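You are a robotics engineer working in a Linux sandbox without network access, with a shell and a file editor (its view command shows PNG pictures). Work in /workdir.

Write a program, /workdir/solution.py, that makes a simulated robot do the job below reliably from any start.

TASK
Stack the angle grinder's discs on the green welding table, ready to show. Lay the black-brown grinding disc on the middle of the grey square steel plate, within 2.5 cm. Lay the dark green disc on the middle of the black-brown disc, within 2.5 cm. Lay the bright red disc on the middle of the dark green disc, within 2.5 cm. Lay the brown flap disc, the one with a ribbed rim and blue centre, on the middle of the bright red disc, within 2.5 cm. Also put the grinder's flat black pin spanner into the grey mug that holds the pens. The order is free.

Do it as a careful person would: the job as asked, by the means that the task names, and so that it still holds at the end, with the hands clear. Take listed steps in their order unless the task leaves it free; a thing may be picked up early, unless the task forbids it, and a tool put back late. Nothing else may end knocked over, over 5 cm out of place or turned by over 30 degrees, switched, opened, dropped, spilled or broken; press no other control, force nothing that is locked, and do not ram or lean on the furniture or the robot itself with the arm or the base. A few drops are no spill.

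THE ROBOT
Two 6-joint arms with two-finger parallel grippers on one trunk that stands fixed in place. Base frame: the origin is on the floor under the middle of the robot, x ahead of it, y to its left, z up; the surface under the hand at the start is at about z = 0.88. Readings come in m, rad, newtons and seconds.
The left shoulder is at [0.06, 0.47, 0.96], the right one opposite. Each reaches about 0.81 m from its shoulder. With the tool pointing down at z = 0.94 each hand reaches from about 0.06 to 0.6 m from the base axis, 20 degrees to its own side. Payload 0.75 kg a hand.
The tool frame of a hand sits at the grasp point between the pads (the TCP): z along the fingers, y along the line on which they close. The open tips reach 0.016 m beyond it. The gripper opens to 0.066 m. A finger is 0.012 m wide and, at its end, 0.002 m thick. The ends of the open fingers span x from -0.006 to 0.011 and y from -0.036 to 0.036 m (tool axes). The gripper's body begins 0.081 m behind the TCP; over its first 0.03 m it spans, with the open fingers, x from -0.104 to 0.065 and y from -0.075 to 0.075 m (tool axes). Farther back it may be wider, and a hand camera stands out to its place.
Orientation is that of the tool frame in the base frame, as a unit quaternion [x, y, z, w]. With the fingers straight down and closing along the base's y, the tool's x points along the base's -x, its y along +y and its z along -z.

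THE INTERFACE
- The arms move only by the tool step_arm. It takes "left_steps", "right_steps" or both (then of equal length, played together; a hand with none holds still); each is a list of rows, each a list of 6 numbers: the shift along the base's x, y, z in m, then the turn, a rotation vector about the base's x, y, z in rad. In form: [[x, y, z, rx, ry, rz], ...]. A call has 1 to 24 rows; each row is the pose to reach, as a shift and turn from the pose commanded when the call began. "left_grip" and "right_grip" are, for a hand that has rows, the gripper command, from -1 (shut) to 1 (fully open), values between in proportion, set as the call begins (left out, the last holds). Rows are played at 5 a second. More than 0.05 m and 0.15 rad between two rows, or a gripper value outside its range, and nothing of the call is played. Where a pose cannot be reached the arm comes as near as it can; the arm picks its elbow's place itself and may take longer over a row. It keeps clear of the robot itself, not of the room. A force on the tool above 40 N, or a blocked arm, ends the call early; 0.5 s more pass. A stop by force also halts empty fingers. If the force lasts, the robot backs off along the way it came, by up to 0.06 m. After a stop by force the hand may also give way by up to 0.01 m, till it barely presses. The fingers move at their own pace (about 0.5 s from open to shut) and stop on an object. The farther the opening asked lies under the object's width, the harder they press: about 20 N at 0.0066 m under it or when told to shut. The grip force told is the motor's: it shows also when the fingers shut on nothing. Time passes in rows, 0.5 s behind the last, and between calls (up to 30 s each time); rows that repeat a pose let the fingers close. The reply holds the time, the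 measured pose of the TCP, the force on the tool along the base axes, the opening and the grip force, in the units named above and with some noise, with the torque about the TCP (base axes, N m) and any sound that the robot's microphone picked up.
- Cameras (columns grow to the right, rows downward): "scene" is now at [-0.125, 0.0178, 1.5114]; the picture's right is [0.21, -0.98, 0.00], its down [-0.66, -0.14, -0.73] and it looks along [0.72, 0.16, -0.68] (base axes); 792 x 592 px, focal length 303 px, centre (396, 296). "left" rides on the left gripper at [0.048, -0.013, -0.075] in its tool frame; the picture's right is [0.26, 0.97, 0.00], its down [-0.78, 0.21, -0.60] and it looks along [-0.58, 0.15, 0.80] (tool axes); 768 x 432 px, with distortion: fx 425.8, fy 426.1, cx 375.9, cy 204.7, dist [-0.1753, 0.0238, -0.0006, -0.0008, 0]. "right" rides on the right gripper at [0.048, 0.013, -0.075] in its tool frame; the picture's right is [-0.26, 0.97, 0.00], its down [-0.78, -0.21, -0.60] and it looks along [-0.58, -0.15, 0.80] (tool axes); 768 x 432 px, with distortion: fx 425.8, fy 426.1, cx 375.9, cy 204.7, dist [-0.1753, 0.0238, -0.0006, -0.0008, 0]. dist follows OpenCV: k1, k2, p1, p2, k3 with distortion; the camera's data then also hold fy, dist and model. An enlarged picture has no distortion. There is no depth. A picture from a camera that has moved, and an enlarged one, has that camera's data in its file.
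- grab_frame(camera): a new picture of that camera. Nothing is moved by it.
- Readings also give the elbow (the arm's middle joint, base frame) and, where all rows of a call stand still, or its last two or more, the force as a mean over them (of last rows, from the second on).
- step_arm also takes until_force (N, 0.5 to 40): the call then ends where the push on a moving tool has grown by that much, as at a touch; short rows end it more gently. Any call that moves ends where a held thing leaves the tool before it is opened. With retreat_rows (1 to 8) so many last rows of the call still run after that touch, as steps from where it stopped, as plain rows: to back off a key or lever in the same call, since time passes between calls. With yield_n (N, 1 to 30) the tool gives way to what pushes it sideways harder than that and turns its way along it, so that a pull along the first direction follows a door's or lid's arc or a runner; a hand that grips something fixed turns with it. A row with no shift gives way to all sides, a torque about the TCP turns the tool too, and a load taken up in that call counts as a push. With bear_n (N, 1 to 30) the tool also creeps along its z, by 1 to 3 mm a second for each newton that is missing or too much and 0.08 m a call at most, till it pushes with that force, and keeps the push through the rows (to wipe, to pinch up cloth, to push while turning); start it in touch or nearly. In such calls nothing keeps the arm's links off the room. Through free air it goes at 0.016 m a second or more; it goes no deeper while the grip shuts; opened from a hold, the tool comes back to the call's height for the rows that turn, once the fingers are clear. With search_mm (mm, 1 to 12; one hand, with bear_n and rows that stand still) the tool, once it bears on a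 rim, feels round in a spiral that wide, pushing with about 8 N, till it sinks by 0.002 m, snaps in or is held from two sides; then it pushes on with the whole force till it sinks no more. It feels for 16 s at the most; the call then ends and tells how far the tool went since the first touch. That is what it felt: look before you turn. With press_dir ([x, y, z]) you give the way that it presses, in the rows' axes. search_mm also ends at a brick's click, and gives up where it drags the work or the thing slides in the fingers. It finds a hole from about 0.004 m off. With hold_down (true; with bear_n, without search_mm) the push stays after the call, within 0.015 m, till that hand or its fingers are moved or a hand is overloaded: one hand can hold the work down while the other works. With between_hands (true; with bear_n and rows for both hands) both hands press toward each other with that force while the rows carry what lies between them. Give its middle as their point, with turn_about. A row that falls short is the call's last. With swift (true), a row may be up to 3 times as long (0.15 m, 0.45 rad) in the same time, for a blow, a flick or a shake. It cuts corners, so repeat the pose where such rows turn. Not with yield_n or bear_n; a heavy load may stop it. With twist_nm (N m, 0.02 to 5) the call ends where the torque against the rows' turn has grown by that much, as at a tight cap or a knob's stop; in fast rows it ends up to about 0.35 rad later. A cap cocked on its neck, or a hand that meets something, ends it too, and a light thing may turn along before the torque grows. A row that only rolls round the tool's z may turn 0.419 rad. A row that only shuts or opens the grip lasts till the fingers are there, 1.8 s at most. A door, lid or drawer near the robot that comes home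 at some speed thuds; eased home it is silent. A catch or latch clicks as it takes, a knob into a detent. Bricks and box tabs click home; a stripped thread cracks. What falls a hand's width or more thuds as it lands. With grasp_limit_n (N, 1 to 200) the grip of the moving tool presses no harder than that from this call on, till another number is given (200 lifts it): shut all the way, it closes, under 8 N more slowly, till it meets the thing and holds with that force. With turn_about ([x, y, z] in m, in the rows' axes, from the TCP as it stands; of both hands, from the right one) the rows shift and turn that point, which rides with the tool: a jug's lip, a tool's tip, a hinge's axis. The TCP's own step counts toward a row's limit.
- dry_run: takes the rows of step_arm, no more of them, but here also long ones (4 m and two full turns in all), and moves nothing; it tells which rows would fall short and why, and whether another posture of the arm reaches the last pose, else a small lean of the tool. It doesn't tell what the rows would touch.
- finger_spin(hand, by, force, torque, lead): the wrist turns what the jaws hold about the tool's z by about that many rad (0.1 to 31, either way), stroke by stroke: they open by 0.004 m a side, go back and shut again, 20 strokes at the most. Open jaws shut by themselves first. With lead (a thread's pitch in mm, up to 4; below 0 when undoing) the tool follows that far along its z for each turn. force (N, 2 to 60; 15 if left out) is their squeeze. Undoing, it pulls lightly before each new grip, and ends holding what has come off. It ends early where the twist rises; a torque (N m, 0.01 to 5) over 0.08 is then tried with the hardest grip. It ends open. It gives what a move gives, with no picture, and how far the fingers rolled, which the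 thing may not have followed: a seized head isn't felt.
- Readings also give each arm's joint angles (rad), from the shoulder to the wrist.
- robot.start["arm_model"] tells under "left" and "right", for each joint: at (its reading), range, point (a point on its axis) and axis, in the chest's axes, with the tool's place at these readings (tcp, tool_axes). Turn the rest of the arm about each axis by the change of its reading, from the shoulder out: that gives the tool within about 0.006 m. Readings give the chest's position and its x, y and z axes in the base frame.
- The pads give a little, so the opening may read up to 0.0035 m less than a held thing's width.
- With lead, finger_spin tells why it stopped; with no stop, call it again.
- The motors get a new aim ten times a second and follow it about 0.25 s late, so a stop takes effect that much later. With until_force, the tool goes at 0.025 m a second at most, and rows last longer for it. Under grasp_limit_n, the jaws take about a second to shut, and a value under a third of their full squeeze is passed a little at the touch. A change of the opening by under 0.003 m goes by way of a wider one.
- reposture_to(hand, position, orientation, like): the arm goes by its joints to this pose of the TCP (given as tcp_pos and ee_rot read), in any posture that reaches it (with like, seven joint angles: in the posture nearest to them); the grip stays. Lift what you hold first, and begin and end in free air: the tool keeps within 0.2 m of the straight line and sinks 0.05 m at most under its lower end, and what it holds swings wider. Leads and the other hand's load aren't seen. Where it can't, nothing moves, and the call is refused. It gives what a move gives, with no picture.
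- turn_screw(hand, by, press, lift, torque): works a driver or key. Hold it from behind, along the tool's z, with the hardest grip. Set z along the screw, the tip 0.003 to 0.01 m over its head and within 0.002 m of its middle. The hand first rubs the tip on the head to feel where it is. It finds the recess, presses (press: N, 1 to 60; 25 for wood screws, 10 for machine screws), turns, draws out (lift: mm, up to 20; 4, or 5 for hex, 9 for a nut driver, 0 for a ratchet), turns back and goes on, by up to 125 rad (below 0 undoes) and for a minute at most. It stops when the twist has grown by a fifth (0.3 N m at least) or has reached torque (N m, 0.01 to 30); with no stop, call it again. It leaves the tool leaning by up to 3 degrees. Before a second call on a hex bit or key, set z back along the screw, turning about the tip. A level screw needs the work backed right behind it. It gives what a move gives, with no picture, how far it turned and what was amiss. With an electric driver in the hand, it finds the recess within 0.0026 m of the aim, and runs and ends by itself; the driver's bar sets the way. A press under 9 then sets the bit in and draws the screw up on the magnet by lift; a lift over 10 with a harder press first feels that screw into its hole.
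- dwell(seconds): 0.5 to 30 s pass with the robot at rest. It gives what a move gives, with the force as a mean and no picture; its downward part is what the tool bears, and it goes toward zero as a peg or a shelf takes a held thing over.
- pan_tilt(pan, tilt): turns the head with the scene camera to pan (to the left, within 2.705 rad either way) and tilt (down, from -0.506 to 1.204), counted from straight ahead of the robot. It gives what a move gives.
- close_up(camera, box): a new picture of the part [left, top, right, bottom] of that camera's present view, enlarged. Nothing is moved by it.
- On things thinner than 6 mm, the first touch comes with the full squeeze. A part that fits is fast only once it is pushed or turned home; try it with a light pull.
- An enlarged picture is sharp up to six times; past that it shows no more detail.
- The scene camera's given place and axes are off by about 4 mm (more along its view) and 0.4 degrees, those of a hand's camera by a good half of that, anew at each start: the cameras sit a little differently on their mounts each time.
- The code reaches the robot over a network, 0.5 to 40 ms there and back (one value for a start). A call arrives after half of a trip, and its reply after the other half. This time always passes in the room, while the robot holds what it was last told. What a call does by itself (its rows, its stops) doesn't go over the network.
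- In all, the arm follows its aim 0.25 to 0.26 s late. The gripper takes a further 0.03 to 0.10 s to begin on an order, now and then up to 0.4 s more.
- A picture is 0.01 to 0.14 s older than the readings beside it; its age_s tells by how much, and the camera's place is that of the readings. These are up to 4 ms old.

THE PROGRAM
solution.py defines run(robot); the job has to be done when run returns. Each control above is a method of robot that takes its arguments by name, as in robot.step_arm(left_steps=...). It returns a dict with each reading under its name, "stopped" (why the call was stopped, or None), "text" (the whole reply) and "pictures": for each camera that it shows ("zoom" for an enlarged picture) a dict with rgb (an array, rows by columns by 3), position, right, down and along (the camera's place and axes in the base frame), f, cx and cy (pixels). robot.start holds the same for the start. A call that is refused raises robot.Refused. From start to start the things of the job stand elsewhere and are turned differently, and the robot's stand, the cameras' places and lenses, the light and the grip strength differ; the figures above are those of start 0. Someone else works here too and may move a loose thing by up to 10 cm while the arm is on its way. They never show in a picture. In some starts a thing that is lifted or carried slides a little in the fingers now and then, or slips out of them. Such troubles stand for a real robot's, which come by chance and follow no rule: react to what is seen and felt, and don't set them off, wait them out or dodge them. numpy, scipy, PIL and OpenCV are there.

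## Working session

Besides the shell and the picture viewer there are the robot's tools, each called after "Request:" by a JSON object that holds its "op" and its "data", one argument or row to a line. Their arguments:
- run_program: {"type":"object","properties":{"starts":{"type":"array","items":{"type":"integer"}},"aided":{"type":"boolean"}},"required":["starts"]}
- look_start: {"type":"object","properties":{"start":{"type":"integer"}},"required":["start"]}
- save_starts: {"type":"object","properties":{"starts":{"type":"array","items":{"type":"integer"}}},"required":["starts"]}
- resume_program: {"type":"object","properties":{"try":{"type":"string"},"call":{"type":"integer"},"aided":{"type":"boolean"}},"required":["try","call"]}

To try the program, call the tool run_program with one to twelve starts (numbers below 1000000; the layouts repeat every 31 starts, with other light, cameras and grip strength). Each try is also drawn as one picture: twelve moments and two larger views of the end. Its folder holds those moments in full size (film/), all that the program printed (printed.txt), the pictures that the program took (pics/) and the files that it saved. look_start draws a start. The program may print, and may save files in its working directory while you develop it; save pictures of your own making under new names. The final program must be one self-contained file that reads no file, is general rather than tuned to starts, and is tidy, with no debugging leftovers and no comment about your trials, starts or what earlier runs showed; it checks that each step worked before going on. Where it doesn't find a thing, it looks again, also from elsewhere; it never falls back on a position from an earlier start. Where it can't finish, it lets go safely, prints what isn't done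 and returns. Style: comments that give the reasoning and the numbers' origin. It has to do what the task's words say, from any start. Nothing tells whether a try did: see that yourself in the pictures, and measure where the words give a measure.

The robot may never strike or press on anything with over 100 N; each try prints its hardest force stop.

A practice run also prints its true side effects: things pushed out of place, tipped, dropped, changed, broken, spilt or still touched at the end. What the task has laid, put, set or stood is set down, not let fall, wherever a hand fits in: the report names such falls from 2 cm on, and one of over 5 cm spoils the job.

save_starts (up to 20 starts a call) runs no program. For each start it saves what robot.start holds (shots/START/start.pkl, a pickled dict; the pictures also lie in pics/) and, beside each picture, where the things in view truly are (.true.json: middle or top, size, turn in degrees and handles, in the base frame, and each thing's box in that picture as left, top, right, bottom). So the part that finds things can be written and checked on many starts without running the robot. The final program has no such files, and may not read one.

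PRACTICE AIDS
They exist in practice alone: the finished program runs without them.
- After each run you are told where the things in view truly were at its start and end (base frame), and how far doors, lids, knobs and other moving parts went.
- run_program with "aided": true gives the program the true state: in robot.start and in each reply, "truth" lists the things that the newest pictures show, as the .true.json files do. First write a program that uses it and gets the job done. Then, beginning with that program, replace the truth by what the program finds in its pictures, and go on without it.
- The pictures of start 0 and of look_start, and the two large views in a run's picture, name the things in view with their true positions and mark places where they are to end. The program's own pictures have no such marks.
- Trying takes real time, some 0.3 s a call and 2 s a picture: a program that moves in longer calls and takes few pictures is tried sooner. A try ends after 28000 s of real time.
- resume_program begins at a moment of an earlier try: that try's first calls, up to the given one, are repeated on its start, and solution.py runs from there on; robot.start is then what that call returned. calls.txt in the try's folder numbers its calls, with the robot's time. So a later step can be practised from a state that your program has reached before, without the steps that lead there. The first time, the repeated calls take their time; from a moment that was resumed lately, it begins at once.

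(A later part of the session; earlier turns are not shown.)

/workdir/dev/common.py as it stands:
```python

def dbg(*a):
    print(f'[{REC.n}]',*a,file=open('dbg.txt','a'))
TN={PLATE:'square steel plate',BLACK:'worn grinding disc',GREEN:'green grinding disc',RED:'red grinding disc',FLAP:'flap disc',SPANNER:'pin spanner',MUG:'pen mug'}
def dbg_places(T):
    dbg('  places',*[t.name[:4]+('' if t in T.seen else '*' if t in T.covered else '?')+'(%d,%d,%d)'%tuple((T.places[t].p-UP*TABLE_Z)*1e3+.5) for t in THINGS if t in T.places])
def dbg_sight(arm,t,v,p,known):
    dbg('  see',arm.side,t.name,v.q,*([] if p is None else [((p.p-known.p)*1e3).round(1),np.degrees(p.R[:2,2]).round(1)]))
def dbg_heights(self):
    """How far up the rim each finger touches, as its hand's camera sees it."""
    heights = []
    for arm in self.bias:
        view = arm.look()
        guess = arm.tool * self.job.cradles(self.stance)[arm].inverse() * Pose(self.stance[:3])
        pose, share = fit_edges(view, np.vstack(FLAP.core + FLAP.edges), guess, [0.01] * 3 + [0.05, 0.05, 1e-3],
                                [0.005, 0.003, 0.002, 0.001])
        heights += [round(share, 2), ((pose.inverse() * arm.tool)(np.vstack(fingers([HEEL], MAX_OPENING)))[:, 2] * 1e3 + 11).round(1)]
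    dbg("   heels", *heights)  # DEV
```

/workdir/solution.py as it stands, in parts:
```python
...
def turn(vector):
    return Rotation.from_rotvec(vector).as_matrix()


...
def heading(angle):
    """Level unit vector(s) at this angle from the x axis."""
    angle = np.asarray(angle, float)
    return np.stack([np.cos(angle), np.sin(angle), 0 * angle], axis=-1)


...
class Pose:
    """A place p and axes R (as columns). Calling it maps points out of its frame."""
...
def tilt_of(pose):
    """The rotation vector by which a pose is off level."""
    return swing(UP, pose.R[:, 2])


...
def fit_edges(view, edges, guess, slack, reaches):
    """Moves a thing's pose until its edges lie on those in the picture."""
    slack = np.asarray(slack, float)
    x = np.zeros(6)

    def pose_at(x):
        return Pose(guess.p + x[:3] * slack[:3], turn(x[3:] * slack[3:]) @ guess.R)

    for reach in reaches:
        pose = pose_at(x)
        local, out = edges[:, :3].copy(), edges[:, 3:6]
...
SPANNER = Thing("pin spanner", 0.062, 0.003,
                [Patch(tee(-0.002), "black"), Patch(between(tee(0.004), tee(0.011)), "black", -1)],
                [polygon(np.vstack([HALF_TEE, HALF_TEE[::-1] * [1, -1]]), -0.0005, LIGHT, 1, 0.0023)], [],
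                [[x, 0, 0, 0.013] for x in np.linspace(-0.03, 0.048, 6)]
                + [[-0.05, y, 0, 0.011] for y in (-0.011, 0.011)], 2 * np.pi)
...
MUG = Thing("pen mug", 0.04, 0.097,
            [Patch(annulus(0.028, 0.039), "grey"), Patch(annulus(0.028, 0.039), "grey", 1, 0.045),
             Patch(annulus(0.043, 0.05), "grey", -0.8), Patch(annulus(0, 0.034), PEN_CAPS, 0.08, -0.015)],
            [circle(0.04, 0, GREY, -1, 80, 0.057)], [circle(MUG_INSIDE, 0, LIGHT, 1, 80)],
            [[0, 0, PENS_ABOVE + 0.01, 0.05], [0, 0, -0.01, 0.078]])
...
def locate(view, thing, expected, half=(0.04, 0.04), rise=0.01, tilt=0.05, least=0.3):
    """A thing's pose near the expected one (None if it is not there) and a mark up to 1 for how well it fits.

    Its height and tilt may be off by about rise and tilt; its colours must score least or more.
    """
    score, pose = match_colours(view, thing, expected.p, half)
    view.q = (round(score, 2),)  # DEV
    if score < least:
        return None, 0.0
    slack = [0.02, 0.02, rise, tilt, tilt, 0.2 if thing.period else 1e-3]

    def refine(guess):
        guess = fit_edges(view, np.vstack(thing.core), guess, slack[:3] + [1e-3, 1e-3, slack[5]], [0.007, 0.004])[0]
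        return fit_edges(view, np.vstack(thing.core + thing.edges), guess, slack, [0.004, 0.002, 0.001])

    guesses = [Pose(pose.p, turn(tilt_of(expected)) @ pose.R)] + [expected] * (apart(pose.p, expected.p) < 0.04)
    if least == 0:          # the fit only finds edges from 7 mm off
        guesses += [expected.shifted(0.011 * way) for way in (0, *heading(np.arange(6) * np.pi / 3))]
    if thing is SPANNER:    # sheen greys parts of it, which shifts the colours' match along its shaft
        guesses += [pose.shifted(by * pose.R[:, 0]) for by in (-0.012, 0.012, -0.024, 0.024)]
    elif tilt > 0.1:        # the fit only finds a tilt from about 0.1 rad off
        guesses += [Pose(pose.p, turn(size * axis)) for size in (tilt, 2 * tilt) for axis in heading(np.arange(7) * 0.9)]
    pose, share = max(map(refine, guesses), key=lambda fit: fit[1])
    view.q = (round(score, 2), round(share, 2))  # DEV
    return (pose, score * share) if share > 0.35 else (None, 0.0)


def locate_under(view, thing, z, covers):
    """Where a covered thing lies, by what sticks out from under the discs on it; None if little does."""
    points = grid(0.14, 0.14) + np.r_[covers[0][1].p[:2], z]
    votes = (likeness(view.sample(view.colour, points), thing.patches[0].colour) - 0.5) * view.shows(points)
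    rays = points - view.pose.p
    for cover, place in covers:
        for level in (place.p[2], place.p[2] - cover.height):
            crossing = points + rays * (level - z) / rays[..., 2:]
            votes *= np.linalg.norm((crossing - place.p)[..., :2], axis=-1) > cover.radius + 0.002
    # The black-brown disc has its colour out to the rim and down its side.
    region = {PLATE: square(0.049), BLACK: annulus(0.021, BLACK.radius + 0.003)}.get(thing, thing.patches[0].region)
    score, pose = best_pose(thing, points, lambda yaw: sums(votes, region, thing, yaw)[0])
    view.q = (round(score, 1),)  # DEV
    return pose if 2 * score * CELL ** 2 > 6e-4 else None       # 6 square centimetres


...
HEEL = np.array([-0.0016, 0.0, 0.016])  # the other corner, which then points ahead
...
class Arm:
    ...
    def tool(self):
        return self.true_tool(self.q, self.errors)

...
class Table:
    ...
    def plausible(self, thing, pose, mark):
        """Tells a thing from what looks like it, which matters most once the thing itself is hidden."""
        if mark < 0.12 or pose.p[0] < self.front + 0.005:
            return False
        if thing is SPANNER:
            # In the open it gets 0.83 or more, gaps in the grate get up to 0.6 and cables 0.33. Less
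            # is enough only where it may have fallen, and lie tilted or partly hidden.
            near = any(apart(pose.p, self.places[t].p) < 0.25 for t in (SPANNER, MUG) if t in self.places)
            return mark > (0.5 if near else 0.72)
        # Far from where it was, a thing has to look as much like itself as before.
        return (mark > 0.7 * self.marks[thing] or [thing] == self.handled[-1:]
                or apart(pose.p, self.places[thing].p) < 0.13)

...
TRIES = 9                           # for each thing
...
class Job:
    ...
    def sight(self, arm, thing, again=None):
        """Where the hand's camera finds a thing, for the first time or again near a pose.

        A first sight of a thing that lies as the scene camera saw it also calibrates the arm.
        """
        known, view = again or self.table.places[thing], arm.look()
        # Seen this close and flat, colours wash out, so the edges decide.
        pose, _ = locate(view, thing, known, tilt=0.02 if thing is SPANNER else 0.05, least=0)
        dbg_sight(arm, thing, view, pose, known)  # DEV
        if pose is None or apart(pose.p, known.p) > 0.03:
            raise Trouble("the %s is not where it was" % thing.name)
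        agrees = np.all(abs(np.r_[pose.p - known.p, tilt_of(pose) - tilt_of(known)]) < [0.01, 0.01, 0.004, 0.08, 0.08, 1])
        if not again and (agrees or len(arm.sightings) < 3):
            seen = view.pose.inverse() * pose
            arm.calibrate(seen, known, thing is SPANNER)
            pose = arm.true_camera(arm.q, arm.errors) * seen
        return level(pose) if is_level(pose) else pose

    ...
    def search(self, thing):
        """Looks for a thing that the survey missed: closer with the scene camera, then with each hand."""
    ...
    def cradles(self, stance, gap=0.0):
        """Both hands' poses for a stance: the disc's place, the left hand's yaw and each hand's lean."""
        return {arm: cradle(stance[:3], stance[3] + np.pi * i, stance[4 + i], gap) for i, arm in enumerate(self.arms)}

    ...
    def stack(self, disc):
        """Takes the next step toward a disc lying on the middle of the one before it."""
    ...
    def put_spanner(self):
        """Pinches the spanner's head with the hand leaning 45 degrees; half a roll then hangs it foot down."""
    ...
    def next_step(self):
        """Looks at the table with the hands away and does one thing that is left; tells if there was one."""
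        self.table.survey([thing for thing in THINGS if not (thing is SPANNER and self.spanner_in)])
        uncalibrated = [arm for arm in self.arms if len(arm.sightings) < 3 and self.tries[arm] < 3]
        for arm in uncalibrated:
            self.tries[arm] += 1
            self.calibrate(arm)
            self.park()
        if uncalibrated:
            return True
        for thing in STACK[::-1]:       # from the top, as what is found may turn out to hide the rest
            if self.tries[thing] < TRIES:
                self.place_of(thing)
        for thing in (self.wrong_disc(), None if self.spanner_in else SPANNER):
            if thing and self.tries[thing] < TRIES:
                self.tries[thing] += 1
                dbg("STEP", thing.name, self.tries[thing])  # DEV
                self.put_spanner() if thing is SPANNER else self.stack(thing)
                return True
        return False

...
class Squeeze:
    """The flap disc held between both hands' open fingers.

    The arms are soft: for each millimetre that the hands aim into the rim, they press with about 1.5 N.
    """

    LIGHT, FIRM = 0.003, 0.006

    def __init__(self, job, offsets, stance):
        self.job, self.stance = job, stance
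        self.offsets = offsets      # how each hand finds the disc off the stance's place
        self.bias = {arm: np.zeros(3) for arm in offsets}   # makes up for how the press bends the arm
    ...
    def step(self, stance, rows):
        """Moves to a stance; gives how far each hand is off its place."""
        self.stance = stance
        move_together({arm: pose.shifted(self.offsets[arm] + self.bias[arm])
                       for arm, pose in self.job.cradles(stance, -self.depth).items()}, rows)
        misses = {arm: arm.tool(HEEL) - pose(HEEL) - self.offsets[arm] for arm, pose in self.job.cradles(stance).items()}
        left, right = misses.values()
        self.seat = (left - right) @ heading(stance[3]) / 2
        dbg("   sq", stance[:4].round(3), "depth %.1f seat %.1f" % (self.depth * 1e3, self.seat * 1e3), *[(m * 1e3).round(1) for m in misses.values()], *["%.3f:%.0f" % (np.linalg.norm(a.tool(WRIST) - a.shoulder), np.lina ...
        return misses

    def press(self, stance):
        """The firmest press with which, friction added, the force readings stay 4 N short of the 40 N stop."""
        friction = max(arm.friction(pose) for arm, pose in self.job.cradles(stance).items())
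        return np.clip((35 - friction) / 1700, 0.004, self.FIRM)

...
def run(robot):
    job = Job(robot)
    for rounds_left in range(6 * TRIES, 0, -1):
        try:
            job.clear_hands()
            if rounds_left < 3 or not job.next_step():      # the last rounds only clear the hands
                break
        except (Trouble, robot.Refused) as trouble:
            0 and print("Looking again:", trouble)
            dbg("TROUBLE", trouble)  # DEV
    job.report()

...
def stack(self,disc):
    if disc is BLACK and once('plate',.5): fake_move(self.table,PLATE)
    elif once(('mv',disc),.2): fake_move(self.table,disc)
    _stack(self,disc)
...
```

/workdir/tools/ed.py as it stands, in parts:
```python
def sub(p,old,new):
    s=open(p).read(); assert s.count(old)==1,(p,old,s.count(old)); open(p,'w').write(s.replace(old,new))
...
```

Request:
{"op": "run_program", "data": {
  "starts": [197,74,187,39],
  "aided": true
}}

```text
start 197: the program ran to its end; ended at 680 s after 450 calls; force stops 0; side effects: none; picture: runs/045_start197/film.png
truly, at the start (base frame, m): worn grinding disc middle [0.328, 0.249, 0.882], turned 88.0 degrees; square steel plate middle [0.43, -0.108, 0.883], turned -90.0 degrees; green grinding disc middle [0.32, -0.15, 0.882], turned -90.0 degrees; red grinding disc middle [0.42, -0.33, 0.883], turned -94.0 degrees; flap disc middle [0.394, 0.044, 0.885], turned -70.0 degrees; pin spanner middle [0.381, -0.23, 0.881], turned -90.0 degrees; pen mug middle [0.565, -0.343, 0.931], turned -90.0 degrees; blue paint pen middle [0.544, -0.305, 0.955], turned -85.0 degrees; green paint pen middle [0.557, -0.309, 0.95], turned -85.0 degrees; yellow paint pen middle [0.569, -0.343, 0.95], turned -85.0 degrees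; grinder plug middle [0.584, 0.719, 0.911], turned 148.0 degrees
truly, at the end (base frame, m): worn grinding disc middle [0.433, -0.107, 0.888], turned 51.0 degrees; square steel plate middle [0.43, -0.107, 0.883], turned -90.0 degrees; green grinding disc middle [0.436, -0.104, 0.893], turned -117.0 degrees; red grinding disc middle [0.439, -0.104, 0.899], turned -64.0 degrees; flap disc middle [0.441, -0.104, 0.907], turned -29.0 degrees; pin spanner middle [0.539, -0.337, 0.949], turned -59.0 degrees; pen mug middle [0.565, -0.343, 0.931], turned -90.0 degrees; blue paint pen middle [0.544, -0.305, 0.955], turned -85.0 degrees; yellow paint pen middle [0.569, -0.343, 0.95], turned -85.0 degrees; green paint pen middle [0.557, -0.309, 0.95], turned -85.0 degrees; fan speed dial middle [0.453, 0.762, 0.842], turned to 0.0 degrees (shut 0.0, open 270.0); grinder plug middle [0.584, 0.719, 0.911], turned 148.0 degrees
truly, parts that move: fan speed dial turns from 0 (shut) to 270 (open) degrees: 0 at the start, 0 to 0 on the way, 0 at the end; fan switch turns from 0 (shut) to 46 (open) degrees: -0 at the start, -0 to -0 on the way, -0 at the end; gun trigger slides from 0 (shut) to 5 (open) mm: -0 at the start, -0 to -0 on the way, -0 at the end; earth clamp lever turns from 0 (shut) to 22 (open) degrees: -0 at the start, -0 to -0 on the way, -0 at the end; wire speed dial turns from 0 (shut) to 270 (open) degrees: 135 at the start, 135 to 135 on the way, 135 at the end; volts dial turns from 0 (shut) to 270 (open) degrees: 0 at the start, 0 to 0 on the way, 0 at the end
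Done: the four discs are stacked on the plate and the pin spanner stands in the mug.

start 74: the program ran to its end; ended at 647 s after 413 calls; force stops 0; side effects: none; picture: runs/045_start74/film.png
truly, at the start (base frame, m): worn grinding disc middle [0.345, 0.315, 0.882], turned -90.0 degrees; square steel plate middle [0.479, 0.076, 0.883], turned 175.0 degrees; green grinding disc middle [0.352, 0.024, 0.882], turned 178.0 degrees; red grinding disc middle [0.434, -0.334, 0.883], turned -63.0 degrees; flap disc middle [0.342, 0.173, 0.885], turned -2.0 degrees; pin spanner middle [0.431, -0.08, 0.881], turned -90.0 degrees; pen mug middle [0.615, -0.193, 0.931], turned -90.0 degrees; blue paint pen middle [0.594, -0.155, 0.955], turned -85.0 degrees; green paint pen middle [0.607, -0.159, 0.95], turned -85.0 degrees; yellow paint pen middle [0.619, -0.192, 0.95], turned -85.0 degrees
truly, at the end (base frame, m): worn grinding disc middle [0.477, 0.075, 0.888], turned -70.0 degrees; square steel plate middle [0.479, 0.076, 0.883], turned 175.0 degrees; green grinding disc middle [0.475, 0.076, 0.893], turned 179.0 degrees; red grinding disc middle [0.473, 0.075, 0.899], turned -20.0 degrees; flap disc middle [0.472, 0.076, 0.907], turned -17.0 degrees; pin spanner middle [0.591, -0.186, 0.949], turned -70.0 degrees; pen mug middle [0.617, -0.193, 0.931], turned -91.0 degrees
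truly, parts that move: gun trigger slides from 0 (shut) to 5 (open) mm: -0 at the start, -0 to -0 on the way, -0 at the end; earth clamp lever turns from 0 (shut) to 22 (open) degrees: -0 at the start, -0 to -0 on the way, -0 at the end; wire speed dial turns from 0 (shut) to 270 (open) degrees: 135 at the start, 135 to 135 on the way, 135 at the end; volts dial turns from 0 (shut) to 270 (open) degrees: 0 at the start, 0 to 0 on the way, 0 at the end; welder power switch turns from 0 (shut) to 46 (open) degrees: -0 at the start, -0 to -0 on the way, -0 at the end
Done: the four discs are stacked on the plate and the pin spanner stands in the mug.

start 187: the program ran to its end; ended at 587 s after 380 calls; force stops 0; side effects: none; picture: runs/045_start187/film.png
truly, at the start (base frame, m): worn grinding disc middle [0.301, 0.348, 0.882], turned -14.0 degrees; square steel plate middle [0.43, -0.008, 0.883], turned -90.0 degrees; green grinding disc middle [0.276, -0.018, 0.882], turned -5.0 degrees; red grinding disc middle [0.433, -0.274, 0.883], turned 71.0 degrees; flap disc middle [0.309, 0.148, 0.885], turned 76.0 degrees; pin spanner middle [0.381, -0.13, 0.881], turned -90.0 degrees; pen mug middle [0.565, -0.243, 0.931], turned -90.0 degrees; blue paint pen middle [0.544, -0.205, 0.955], turned -85.0 degrees; green paint pen middle [0.557, -0.209, 0.95], turned -85.0 degrees; yellow paint pen middle [0.569, -0.243, 0.95], turned -85.0 degrees; gun hose middle [0.631, 0.084, 0.928]; earth lead middle [0.607, 0.123, 0.892]
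truly, at the end (base frame, m): worn grinding disc middle [0.43, -0.007, 0.888], turned -75.0 degrees; square steel plate middle [0.431, -0.007, 0.883], turned -90.0 degrees; green grinding disc middle [0.431, -0.007, 0.893], turned -36.0 degrees; red grinding disc middle [0.432, -0.003, 0.899], turned 128.0 degrees; flap disc middle [0.434, -0.002, 0.907], turned 96.0 degrees; pin spanner middle [0.538, -0.237, 0.949], turned 115.0 degrees; pen mug middle [0.565, -0.243, 0.931], turned -90.0 degrees; yellow paint pen middle [0.569, -0.242, 0.95], turned -85.0 degrees; blue paint pen middle [0.544, -0.205, 0.955], turned -85.0 degrees
truly, parts that move: gun trigger slides from 0 (shut) to 5 (open) mm: -0 at the start, -0 to -0 on the way, -0 at the end; earth clamp lever turns from 0 (shut) to 22 (open) degrees: -0 at the start, -0 to -0 on the way, -0 at the end; wire speed dial turns from 0 (shut) to 270 (open) degrees: 135 at the start, 135 to 135 on the way, 135 at the end; volts dial turns from 0 (shut) to 270 (open) degrees: 0 at the start, 0 to 0 on the way, 0 at the end; welder power switch turns from 0 (shut) to 46 (open) degrees: -0 at the start, -0 to -0 on the way, -0 at the end
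Done: the four discs are stacked on the plate and the pin spanner stands in the mug.

start 39: the program ran to its end; ended at 567 s after 368 calls; force stops 0; side effects: none; picture: runs/045_start39/film.png
truly, at the start (base frame, m): worn grinding disc middle [0.342, 0.364, 0.882], turned -112.0 degrees; square steel plate middle [0.43, -0.007, 0.883], turned -90.0 degrees; green grinding disc middle [0.281, -0.001, 0.882], turned -96.0 degrees; red grinding disc middle [0.415, -0.305, 0.883], turned 156.0 degrees; flap disc middle [0.284, 0.137, 0.885], turned -174.0 degrees; pin spanner middle [0.381, -0.13, 0.881], turned -90.0 degrees; pen mug middle [0.565, -0.243, 0.931], turned -90.0 degrees; blue paint pen middle [0.544, -0.205, 0.955], turned -85.0 degrees; green paint pen middle [0.557, -0.209, 0.95], turned -85.0 degrees; yellow paint pen middle [0.569, -0.242, 0.95], turned -85.0 degrees; gun hose middle [0.631, 0.084, 0.928]; earth lead middle [0.606, 0.124, 0.892]
truly, at the end (base frame, m): worn grinding disc middle [0.433, -0.006, 0.888], turned -159.0 degrees; square steel plate middle [0.431, -0.008, 0.883], turned -90.0 degrees; green grinding disc middle [0.432, -0.005, 0.893], turned -107.0 degrees; red grinding disc middle [0.433, -0.005, 0.899], turned 171.0 degrees; flap disc middle [0.435, -0.006, 0.907], turned -179.0 degrees; pin spanner middle [0.538, -0.236, 0.949], turned 111.0 degrees; pen mug middle [0.565, -0.243, 0.931], turned -90.0 degrees; yellow paint pen middle [0.569, -0.242, 0.95], turned -85.0 degrees; blue paint pen middle [0.544, -0.205, 0.955], turned -85.0 degrees
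truly, parts that move: gun trigger slides from 0 (shut) to 5 (open) mm: -0 at the start, -0 to -0 on the way, -0 at the end; earth clamp lever turns from 0 (shut) to 22 (open) degrees: -0 at the start, -0 to -0 on the way, -0 at the end; wire speed dial turns from 0 (shut) to 270 (open) degrees: 135 at the start, 135 to 135 on the way, 135 at the end; volts dial turns from 0 (shut) to 270 (open) degrees: 0 at the start, 0 to 0 on the way, 0 at the end
Done: the four discs are stacked on the plate and the pin spanner stands in the mug.
```

```bash
cd /workdir; for s in 197 74 187 39; do echo == $s; grep -E "FAKE|TROUBLE|STEP| turn | fetch| push" runs/045_start$s/dbg.txt | cut -c1-110 | tr '\n' '|'; echo; done; grep -n -i "force\|hardest" runs/045_start74/*.txt | grep -v dbg | head -5; ls runs/045_start74
```

```text
== 197
[22] STEP black-brown disc 1|[22] FAKE move black-brown disc [-6. 49.  0.]|[24] TROUBLE the black-brown disc is not where it was|[27] STEP black-brown disc 2|[40] FAKE drop 0.91 [0.2551 0.0192 0.9203]|[42] TROUBLE fake drop|[49] STEP black-brown disc 3|[75] STEP dark green disc 1|[89] FAKE drop 0.14 [ 0.3559 -0.1664  0.9167]|[91] TROUBLE fake drop|[99] STEP dark green disc 2|[111] FAKE drop 0.53 [ 0.3911 -0.1582  0.9171]|[113] TROUBLE fake drop|[121] STEP dark green disc 3|[145] STEP red disc 1|[145] FAKE move red disc [-77. -12.   0.]|[147] TROUBLE the red disc is not where it was|[151] STEP red disc 2|[178] STEP flap disc 1|[224] FAKE flap drop [ 0.409  -0.0135  0.925 ]|[224] TROUBLE fake drop|[233] STEP flap disc 2|[233]  push right cost 1.4 0.0 [0.3947 0.0206 0.9045] [ 0.4249 -0.0711  0.9232  0.9245  0.4391 -0.3312  0.    |[251] STEP flap disc 3|[251]  push left cost 2.7 0.0 [0.34  0.    0.891] [ 0.4661  0.0184  0.8982 -0.9384 -0.4436 -0.3251  0.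    ]|[260] TROUBLE a finger came down on something beside the flap disc|[268] STEP flap disc 4|[268]  push right cost 2.3 0.0 [0.36  0.02  0.891] [ 0.4618 -0.0158  0.8982  0.9534  0.4485 -0.3184  0.    ]|[285] STEP flap disc 5|[346] STEP pin spanner 1|[368] FAKE drop 0.61 [ 0.4406 -0.381   1.1229]|[370] TROUBLE fake drop|[378] STEP pin spanner 2|[383]  turn -0.005 2.667943337932771|[408] STEP pin spanner 3|
== 74
[22] STEP black-brown disc 1|[22] FAKE move steel plate [-11.  21.   0.]|[48] STEP black-brown disc 2|[60] FAKE drop 0.0 [0.4741 0.1284 0.9105]|[62] TROUBLE fake drop|[69] STEP black-brown disc 3|[93] STEP dark green disc 1|[121] STEP red disc 1|[150] STEP red disc 2|[177] STEP flap disc 1|[210] FAKE flap drop [0.3813 0.1399 0.925 ]|[210] TROUBLE fake drop|[219] STEP flap disc 2|[219]  push left cost 0.0 0.066 [0.362  0.1508 0.9027] [ 0.4163  0.1083  0.923  -0.6643 -0.2158 -0.2756  0.   |[234] STEP flap disc 3|[234]  push left cost 3.4 0.066 [0.32  0.06  0.891] [ 0.3999  0.1915  0.898  -2.1167 -0.2991  0.1817  0.    ]|[249] STEP flap disc 4|[310] STEP pin spanner 1|[328] FAKE drop 0.79 [ 0.4286 -0.1953  1.051 ]|[330] TROUBLE fake drop|[338] STEP pin spanner 2|[341]  turn -0.005 inf|[341]  turn 0.045 5.607673622308264|[369] STEP pin spanner 3|
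== 187
[22] STEP black-brown disc 1|[52] STEP dark green disc 1|[52] FAKE move dark green disc [24.  6.  0.]|[81] STEP red disc 1|[95] FAKE drop 0.79 [ 0.3986 -0.0676  0.9288]|[97] TROUBLE fake drop|[105] STEP red disc 2|[135] STEP flap disc 1|[179] FAKE flap drop [0.3987 0.0278 0.925 ]|[179] TROUBLE fake drop|[188] STEP flap disc 2|[188]  push left cost 0.2 0.066 [0.3432 0.0821 0.9116] [ 0.4198 -0.002   0.9232 -0.8312 -0.4063 -0.3707  0.   |[203] STEP flap disc 3|[203]  push left cost 1.3 0.0 [0.32  0.06  0.891] [ 0.4138  0.0968  0.898  -0.9422 -0.2831 -0.2058  0.    ]|[221] STEP flap disc 4|[279] STEP pin spanner 1|[297] FAKE drop 0.96 [ 0.4157 -0.324   1.0769]|[299] TROUBLE fake drop|[306] STEP pin spanner 2|[311]  turn -0.005 inf|[311]  turn 0.045 6.666243143046203|[338] STEP pin spanner 3|
== 39
[22] STEP black-brown disc 1|[22] FAKE move steel plate [-10. -30.   0.]|[49] STEP black-brown disc 2|[74] STEP dark green disc 1|[87] FAKE drop 0.13 [ 0.3269 -0.026   0.9144]|[89] TROUBLE fake drop|[97] STEP dark green disc 2|[110] FAKE drop 0.26 [ 0.3475 -0.0276  0.916 ]|[112] TROUBLE fake drop|[120] STEP dark green disc 3|[133] TROUBLE a move ended early: stopped in row 4 (right hand): the held thing left the tool; the commanded p|[141] STEP dark green disc 4|[168] STEP red disc 1|[197] STEP flap disc 1|[260] STEP pin spanner 1|[260] FAKE move pin spanner [ 40. -47.   0.]|[266] TROUBLE the pin spanner is not where it was|[270] STEP pin spanner 2|[291] FAKE drop 0.57 [ 0.4424 -0.3139  1.1127]|[293] TROUBLE fake drop|[300] STEP pin spanner 3|[304]  turn -0.005 2.8402193846066353|[318] TROUBLE a move ended early: stopped in row 13 (right hand): the held thing left the tool; the commanded |[325] STEP pin spanner 4|
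calls.txt
dbg.txt
film
film.png
log.pkl
pics
printed.txt
solution.py
```

```bash
cd /workdir; cat tools/ed.py; python3 -m pyflakes --version 2>&1 | head -1; python3 -m pycodestyle --version 2>&1 | head -1; python3 --version
echo; for d in runs/041_* runs/033_* runs/045_*; do grep survey $d/dbg.txt | tail -1 | grep -o "'pen m': [0-9.]*" || echo none; done | tr '\n' ' '
echo; grep -h TROUBLE runs/027_*/dbg.txt runs/033_*/dbg.txt runs/041_*/dbg.txt | sed 's/^\[[0-9]*\] //; s/row [0-9]*/row/' | cut -c1-100 | sort | uniq -c
```

```text
def sub(p,old,new):
    s=open(p).read(); assert s.count(old)==1,(p,old,s.count(old)); open(p,'w').write(s.replace(old,new))
def cut(p,a,b,new):
    s=open(p).read(); i=s.index(a); j=s.index(b,i); open(p,'w').write(s[:i]+new+s[j:])
B,V,A,T,J=['/workdir/src/'+f for f in('10_base.py','20_vision.py','30_arm.py','40_table.py','50_job.py')]
python3.13: No module named pyflakes
python3.13: No module named pycodestyle
Python 3.13.15

'pen m': 0.48 'pen m': 0.43 'pen m': 0.48 'pen m': 0.43 'pen m': 0.47 'pen m': 0.49 'pen m': 0.43 'pen m': 0.5 'pen m': 0.49 'pen m': 0.46 'pen m': 0.44 'pen m': 0.46 'pen m': 0.46 'pen m': 0.51 'pen m': 0.48 'pen m': 0.49 'pen m': 0.45 'pen m': 0.51 'pen m': 0.47 'pen m': 0.49 'pen m': 0.48 'pen m': 0.42 'pen m': 0.42 'pen m': 0.5 'pen m': 0.49 'pen m': 0.48 'pen m': 0.48 'pen m': 0.44 
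      9 TROUBLE a move ended early: stopped in row (left hand): the force on the tool passed its limit at 40
      1 TROUBLE a move ended early: stopped in row (left hand): the held thing left the tool; the commanded 
      3 TROUBLE a move was stopped: stopped in row (left hand): the held thing left the tool; the commanded 
      3 TROUBLE a move was stopped: stopped in row (right hand): the held thing left the tool; the commanded
     16 TROUBLE no hand can take the pin spanner there
     12 TROUBLE the black-brown disc is not where it was
      1 TROUBLE the flap disc has slipped from the hands
      2 TROUBLE the pin spanner has moved
      1 TROUBLE the pin spanner is not between the fingers
      4 TROUBLE the pin spanner is not where it was
      3 TROUBLE the spanner has slid between the fingers
```

```bash
cd /workdir; cat > /tmp/e.py <<'EOF'
import sys; sys.path.insert(0,'tools')
from ed import *
sub(V,'''        for level in (place.p[2], place.p[2] - cover.height):
            crossing = points + rays * (level - z) / rays[..., 2:]''','''        for face in (place.p[2], place.p[2] - cover.height):
            crossing = points + rays * (face - z) / rays[..., 2:]''')
sub(V,'''    Its height and tilt may be off by about rise and tilt; its colours must score least or more.
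''','''    Its height and tilt may be off by about rise and tilt. Its colours must score least or more;
    with least = 0 its edges alone decide.
''')
sub(V,'''    """Moves a thing's pose until its edges lie on those in the picture."""
''','''    """Moves a thing's pose until its edges lie on those in the picture; also gives the share that do.

    slack is how far the guess may be off (shift and turn), reaches how far edges are sought in each round.
    """
''')
sub(J,'''                self.put_spanner() if thing is SPANNER else self.stack(thing)
''','''                if thing is SPANNER:
                    self.put_spanner()
                else:
                    self.stack(thing)
''')
sub(J,'''they press with about 1.5 N.''','''they press with up to 1.7 N.''')
sub(J,'''stay 4 N short of the 40 N stop''','''stay 5 N short of the 40 N stop''')
sub(J,'''        uncalibrated = [arm for arm in self.arms if''','''        if MUG not in self.table.places and self.tries[MUG] < TRIES:
            self.search(MUG)            # the hands have to know what to keep clear of
        uncalibrated = [arm for arm in self.arms if''')
sub(T,'''            # In the open it gets 0.83 or more, gaps in the grate get up to 0.6 and cables 0.33. Less
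            # is enough only where it may have fallen, and lie tilted or partly hidden.
''','''            # Its mark is over 0.8 in the open, while the black gaps of the table's grate fit its shape
            # by up to 0.6. Less is enough only where it may have fallen, and lie tilted or partly hidden.
''')
sub(J,'''            0 and print("Looking again:", trouble)
            dbg("TROUBLE", trouble)  # DEV
''','''            print("Looking again:", trouble)  # FINAL
            dbg("TROUBLE", trouble)  # DEV
''')
EOF
python3 /tmp/e.py
cat > head.txt <<'EOF'
"""Stacks the angle grinder's four discs on the steel plate and stands its pin spanner in the pen mug.

The job runs in rounds. In each, the hands go aside, the scene camera surveys the table, and one step
that is still missing is taken. So each step is checked by the next survey, and what has slipped or
been moved is simply found anew.

The arms are soft and their readings are off by some degrees, so each hand is first calibrated on
the discs, and looks with its own camera right before it grips.
"""

EOF
cat > build.sh <<'EOF'
#!/bin/sh
cd /workdir; cat src/*.py dev/common.py $1 dev/log.py | grep -v '# FINAL' > solution.py; python3 -m py_compile solution.py
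EOF
cat > final.sh <<'EOF'
#!/bin/sh
cd /workdir; cat head.txt src/*.py | grep -v '# DEV' | sed 's/  # FINAL//' > solution.py; python3 -m py_compile solution.py
EOF
chmod +x final.sh; ./final.sh; wc solution.py; grep -n "dbg\|REC\|view\.q\|open(\|pickle" solution.py; awk 'length>120{print FNR": "length}' solution.py
cat > tools/lint.py <<'EOF'
import ast,collections,builtins,re
src=open('/workdir/solution.py').read(); t=ast.parse(src)
loads=collections.Counter(n.id for n in ast.walk(t) if isinstance(n,ast.Name) and isinstance(n.ctx,ast.Load))
attrs=collections.Counter(n.attr for n in ast.walk(t) if isinstance(n,ast.Attribute) and isinstance(n.ctx,ast.Load))
for n in ast.walk(t):
    if isinstance(n,(ast.FunctionDef,ast.ClassDef)) and not loads[n.name] and not attrs[n.name] and not n.name.startswith('__'): print('unused def',n.name)
    if isinstance(n,ast.Attribute) and isinstance(n.ctx,ast.Store) and not attrs[n.attr]: print('unused attr',n.attr)
    if isinstance(n,(ast.Import,ast.ImportFrom)):
        for a in n.names:
            if not loads[a.asname or a.name]: print('unused import',a.name)
    if isinstance(n,ast.FunctionDef):
        st={m.id for m in ast.walk(n) if isinstance(m,ast.Name) and isinstance(m.ctx,ast.Store)}|{a.arg for a in n.args.args}
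        ld={m.id for m in ast.walk(n) if isinstance(m,ast.Name) and isinstance(m.ctx,ast.Load)}
        if st-ld-{'_','self'}: print('unused local',n.name,st-ld-{'_','self'})
for n in t.body:
    if isinstance(n,ast.Assign):
        for m in ast.walk(n):
            if isinstance(m,ast.Name) and isinstance(m.ctx,ast.Store) and not loads[m.id]: print('unused global',m.id)
stores={n.id for n in ast.walk(t) if isinstance(n,ast.Name) and isinstance(n.ctx,ast.Store)}|{n.arg for n in ast.walk(t) if isinstance(n,ast.arg)}|{n.name for n in ast.walk(t) if isinstance(n,(ast.FunctionDef,ast.ClassDef))}|{n.asname or n.name for n in ast.walk(t) if isinstance(n,ast.alias)}
print('undefined',[k for k in loads if k not in stores and not hasattr(builtins,k)])
EOF
python3 tools/lint.py
```

```text
 1712 11169 88449 solution.py
442: 121
1078: 122
1618: 121
unused def run
undefined ['trouble']
```

```bash
cd /workdir; sed -n '442p;1078p;1618p' solution.py; cat > /tmp/e.py <<'EOF'
import sys; sys.path.insert(0,'tools')
from ed import *
sub(V,'''        guesses += [Pose(pose.p, turn(size * axis)) for size in (tilt, 2 * tilt) for axis in heading(np.arange(7) * 0.9)]
''','''        axes = heading(np.arange(7) * 0.9)
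        guesses += [Pose(pose.p, turn(size * axis)) for size, axis in product((tilt, 2 * tilt), axes)]
''')
sub(J,'''        agrees = np.all(abs(np.r_[pose.p - known.p, tilt_of(pose) - tilt_of(known)]) < [0.01, 0.01, 0.004, 0.08, 0.08, 1])
''','''        off = abs(np.r_[pose.p - known.p, tilt_of(pose) - tilt_of(known)])
        agrees = np.all(off < [0.01, 0.01, 0.004, 0.08, 0.08, 1])
''')
sub(J,'''        misses = {arm: arm.tool(HEEL) - pose(HEEL) - self.offsets[arm] for arm, pose in self.job.cradles(stance).items()}
''','''        misses = {arm: arm.tool(HEEL) - pose(HEEL) - self.offsets[arm]
                  for arm, pose in self.job.cradles(stance).items()}
''')
EOF
python3 /tmp/e.py; ./final.sh; awk 'length>120{print FNR": "length}' solution.py; python3 tools/lint.py; grep -n -i -E "\b(trial|start [0-9]|runs?|tested|earlier)\b" solution.py
```

```text
        guesses += [Pose(pose.p, turn(size * axis)) for size in (tilt, 2 * tilt) for axis in heading(np.arange(7) * 0.9)]
        agrees = np.all(abs(np.r_[pose.p - known.p, tilt_of(pose) - tilt_of(known)]) < [0.01, 0.01, 0.004, 0.08, 0.08, 1])
        misses = {arm: arm.tool(HEEL) - pose(HEEL) - self.offsets[arm] for arm, pose in self.job.cradles(stance).items()}
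unused def run
undefined ['trouble']
3:The job runs in rounds. In each, the hands go aside, the scene camera surveys the table, and one step
357:# The spanner's x runs from its head (16 by 40 mm) along its shaft (102 by 22 mm) to its foot.
482:# the +y finger, with y counted from its tip. The outline runs down the front edge, across the tip
1706:def run(robot):
```

Request:
{"op": "run_program", "data": {
  "starts": [310,315,321,326]
}}

```text
start 310: the program ran to its end; ended at 310 s after 192 calls; force stops 0; side effects: none; picture: runs/046_start310/film.png
truly, at the start (base frame, m): worn grinding disc middle [0.375, 0.391, 0.882], turned 13.0 degrees; square steel plate middle [0.444, -0.003, 0.883], turned -90.0 degrees; green grinding disc middle [0.32, -0.05, 0.882], turned -90.0 degrees; red grinding disc middle [0.369, -0.281, 0.883], turned -18.0 degrees; flap disc middle [0.311, 0.108, 0.885], turned 80.0 degrees; pin spanner middle [0.381, -0.13, 0.881], turned -90.0 degrees; pen mug middle [0.565, -0.243, 0.931], turned -90.0 degrees; blue paint pen middle [0.544, -0.205, 0.955], turned -85.0 degrees; green paint pen middle [0.557, -0.209, 0.95], turned -85.0 degrees; yellow paint pen middle [0.569, -0.243, 0.95], turned -85.0 degrees; welder cord middle [0.622, 0.302, 0.905]
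truly, at the end (base frame, m): worn grinding disc middle [0.444, -0.003, 0.888], turned -3.0 degrees; square steel plate middle [0.444, -0.003, 0.883], turned -90.0 degrees; green grinding disc middle [0.445, -0.005, 0.893], turned -121.0 degrees; red grinding disc middle [0.444, -0.002, 0.899], turned -14.0 degrees; flap disc middle [0.446, -0.003, 0.907], turned 75.0 degrees; pin spanner middle [0.536, -0.233, 0.949], turned 107.0 degrees; pen mug middle [0.565, -0.243, 0.931], turned -90.0 degrees; yellow paint pen middle [0.569, -0.243, 0.95], turned -85.0 degrees; blue paint pen middle [0.544, -0.205, 0.955], turned -85.0 degrees
truly, parts that move: gun trigger slides from 0 (shut) to 5 (open) mm: -0 at the start, -0 to -0 on the way, -0 at the end; earth clamp lever turns from 0 (shut) to 22 (open) degrees: -0 at the start, -0 to -0 on the way, -0 at the end; wire speed dial turns from 0 (shut) to 270 (open) degrees: 135 at the start, 135 to 135 on the way, 135 at the end; volts dial turns from 0 (shut) to 270 (open) degrees: 0 at the start, 0 to 0 on the way, 0 at the end; fan speed dial turns from 0 (shut) to 270 (open) degrees: 0 at the start, 0 to 0 on the way, 0 at the end
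Done: the four discs are stacked on the plate and the pin spanner stands in the mug.

start 315: the program ran to its end; ended at 318 s after 197 calls; force stops 0; side effects: none; picture: runs/046_start315/film.png
truly, at the start (base frame, m): worn grinding disc middle [0.364, 0.307, 0.882], turned -93.0 degrees; square steel plate middle [0.43, -0.008, 0.883], turned -90.0 degrees; green grinding disc middle [0.297, 0.009, 0.882], turned -12.0 degrees; red grinding disc middle [0.308, -0.425, 0.883], turned -4.0 degrees; flap disc middle [0.322, 0.159, 0.885], turned -178.0 degrees; pin spanner middle [0.381, -0.13, 0.881], turned -90.0 degrees; pen mug middle [0.565, -0.243, 0.931], turned -90.0 degrees; blue paint pen middle [0.544, -0.205, 0.955], turned -85.0 degrees; green paint pen middle [0.557, -0.209, 0.95], turned -85.0 degrees; yellow paint pen middle [0.569, -0.243, 0.95], turned -85.0 degrees; gun hose middle [0.631, 0.084, 0.928]; earth lead middle [0.607, 0.123, 0.892]
truly, at the end (base frame, m): worn grinding disc middle [0.427, -0.006, 0.888], turned -139.0 degrees; square steel plate middle [0.431, -0.008, 0.883], turned -90.0 degrees; green grinding disc middle [0.425, -0.004, 0.893], turned 17.0 degrees; red grinding disc middle [0.424, -0.005, 0.899], turned 87.0 degrees; flap disc middle [0.424, -0.006, 0.907], turned -163.0 degrees; pin spanner middle [0.537, -0.236, 0.949], turned 110.0 degrees; pen mug middle [0.565, -0.243, 0.931], turned -90.0 degrees
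truly, parts that move: gun trigger slides from 0 (shut) to 5 (open) mm: -0 at the start, -0 to -0 on the way, -0 at the end; earth clamp lever turns from 0 (shut) to 22 (open) degrees: -0 at the start, -0 to -0 on the way, -0 at the end; wire speed dial turns from 0 (shut) to 270 (open) degrees: 135 at the start, 135 to 135 on the way, 135 at the end; volts dial turns from 0 (shut) to 270 (open) degrees: 0 at the start, 0 to 0 on the way, 0 at the end
Done: the four discs are stacked on the plate and the pin spanner stands in the mug.

start 321: the program ran to its end; ended at 366 s after 235 calls; force stops 0; side effects: none; picture: runs/046_start321/film.png
truly, at the start (base frame, m): worn grinding disc middle [0.328, 0.249, 0.882], turned 88.0 degrees; square steel plate middle [0.43, -0.108, 0.883], turned -90.0 degrees; green grinding disc middle [0.32, -0.15, 0.882], turned -90.0 degrees; red grinding disc middle [0.42, -0.33, 0.883], turned -94.0 degrees; flap disc middle [0.394, 0.044, 0.885], turned -70.0 degrees; pin spanner middle [0.381, -0.23, 0.881], turned -90.0 degrees; pen mug middle [0.565, -0.343, 0.931], turned -90.0 degrees; blue paint pen middle [0.544, -0.305, 0.955], turned -85.0 degrees; green paint pen middle [0.557, -0.309, 0.95], turned -85.0 degrees; yellow paint pen middle [0.569, -0.343, 0.95], turned -85.0 degrees; grinder plug middle [0.584, 0.719, 0.911], turned 148.0 degrees
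truly, at the end (base frame, m): worn grinding disc middle [0.433, -0.106, 0.888], turned 28.0 degrees; square steel plate middle [0.43, -0.107, 0.883], turned -90.0 degrees; green grinding disc middle [0.437, -0.106, 0.893], turned -106.0 degrees; red grinding disc middle [0.443, -0.108, 0.899], turned -70.0 degrees; flap disc middle [0.446, -0.108, 0.907], turned -61.0 degrees; pin spanner middle [0.538, -0.337, 0.949], turned 112.0 degrees; pen mug middle [0.565, -0.343, 0.931], turned -90.0 degrees; blue paint pen middle [0.544, -0.305, 0.955], turned -85.0 degrees; yellow paint pen middle [0.569, -0.343, 0.95], turned -85.0 degrees; green paint pen middle [0.557, -0.309, 0.95], turned -85.0 degrees; fan speed dial middle [0.453, 0.762, 0.842], turned to 0.0 degrees (shut 0.0, open 270.0); grinder plug middle [0.584, 0.719, 0.911], turned 148.0 degrees
truly, parts that move: fan speed dial turns from 0 (shut) to 270 (open) degrees: 0 at the start, 0 to 0 on the way, 0 at the end; gun trigger slides from 0 (shut) to 5 (open) mm: -0 at the start, -0 to -0 on the way, -0 at the end; earth clamp lever turns from 0 (shut) to 22 (open) degrees: -0 at the start, -0 to -0 on the way, -0 at the end; wire speed dial turns from 0 (shut) to 270 (open) degrees: 135 at the start, 135 to 135 on the way, 135 at the end; volts dial turns from 0 (shut) to 270 (open) degrees: 0 at the start, 0 to 0 on the way, 0 at the end
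Done: the four discs are stacked on the plate and the pin spanner stands in the mug.

start 326: the program ran to its end; ended at 372 s after 225 calls; force stops 0; side effects: none; picture: runs/046_start326/film.png
truly, at the start (base frame, m): worn grinding disc middle [0.338, 0.425, 0.882], turned -110.0 degrees; square steel plate middle [0.489, 0.011, 0.883], turned -170.0 degrees; green grinding disc middle [0.349, 0.064, 0.882], turned -94.0 degrees; red grinding disc middle [0.453, -0.304, 0.883], turned 101.0 degrees; flap disc middle [0.438, 0.237, 0.885], turned -19.0 degrees; pin spanner middle [0.431, -0.08, 0.881], turned -90.0 degrees; pen mug middle [0.615, -0.193, 0.931], turned -90.0 degrees; blue paint pen middle [0.594, -0.155, 0.955], turned -85.0 degrees; green paint pen middle [0.607, -0.159, 0.95], turned -85.0 degrees; yellow paint pen middle [0.619, -0.193, 0.95], turned -85.0 degrees; earth lead middle [0.657, 0.173, 0.892]; gun hose middle [0.681, 0.134, 0.928]
truly, at the end (base frame, m): worn grinding disc middle [0.49, 0.01, 0.888], turned -128.0 degrees; square steel plate middle [0.489, 0.011, 0.883], turned -170.0 degrees; green grinding disc middle [0.493, 0.007, 0.893], turned -82.0 degrees; red grinding disc middle [0.497, 0.007, 0.899], turned 116.0 degrees; flap disc middle [0.5, 0.008, 0.907], turned -33.0 degrees; pin spanner middle [0.587, -0.187, 0.949], turned 109.0 degrees; pen mug middle [0.615, -0.193, 0.931], turned -90.0 degrees
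truly, parts that move: gun trigger slides from 0 (shut) to 5 (open) mm: -0 at the start, -0 to -0 on the way, -0 at the end; earth clamp lever turns from 0 (shut) to 22 (open) degrees: -0 at the start, -0 to -0 on the way, -0 at the end; wire speed dial turns from 0 (shut) to 270 (open) degrees: 135 at the start, 135 to 135 on the way, 135 at the end; volts dial turns from 0 (shut) to 270 (open) degrees: 0 at the start, 0 to 0 on the way, 0 at the end
Done: the four discs are stacked on the plate and the pin spanner stands in the mug.
```

View /workdir/runs/046_start321/film.png

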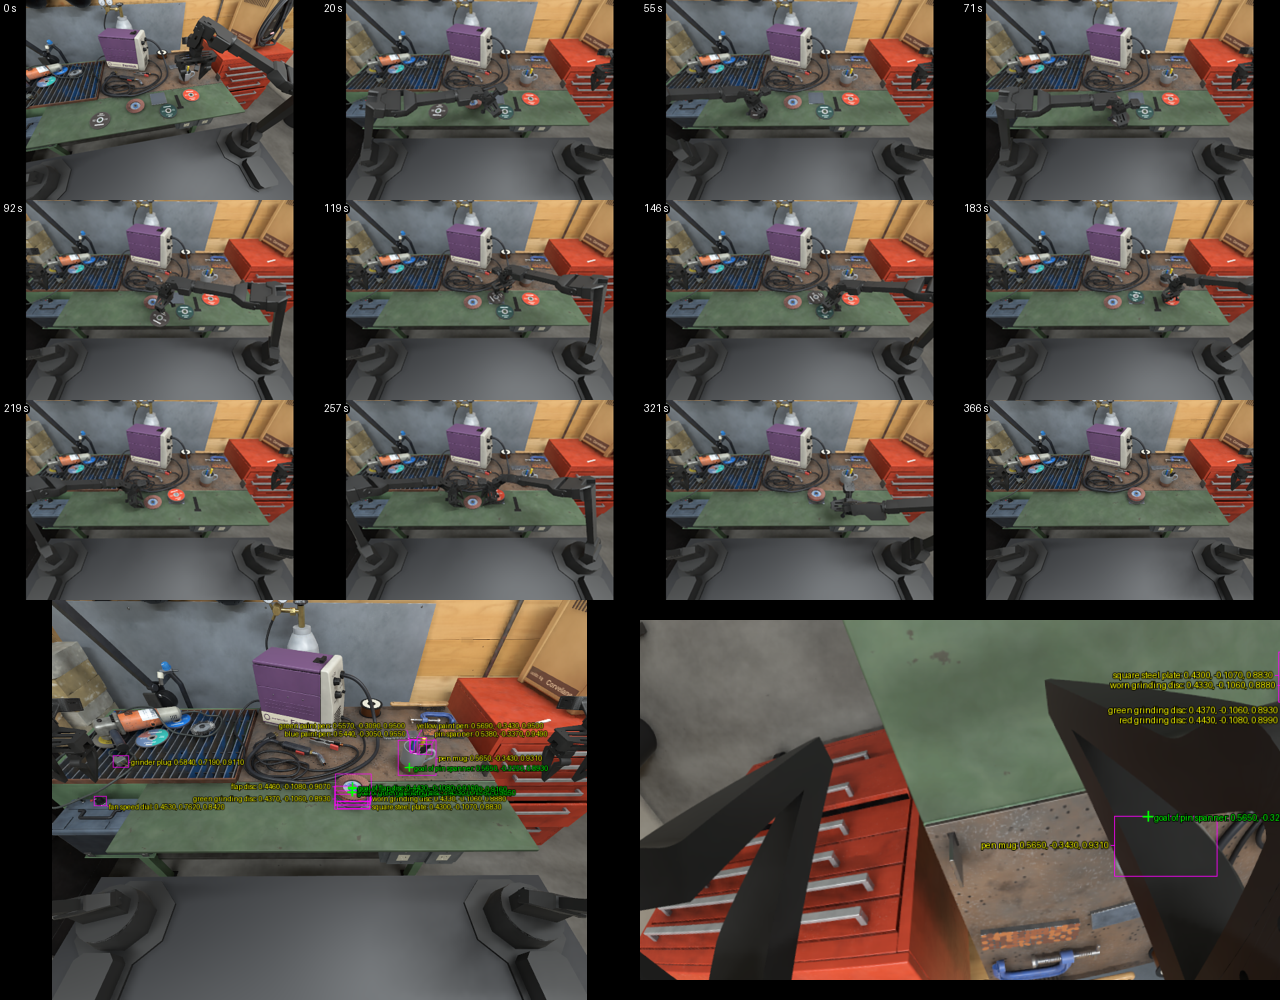

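```bash
cd /workdir; cp solution.py final_v1.py
```

```text
(no output)
```

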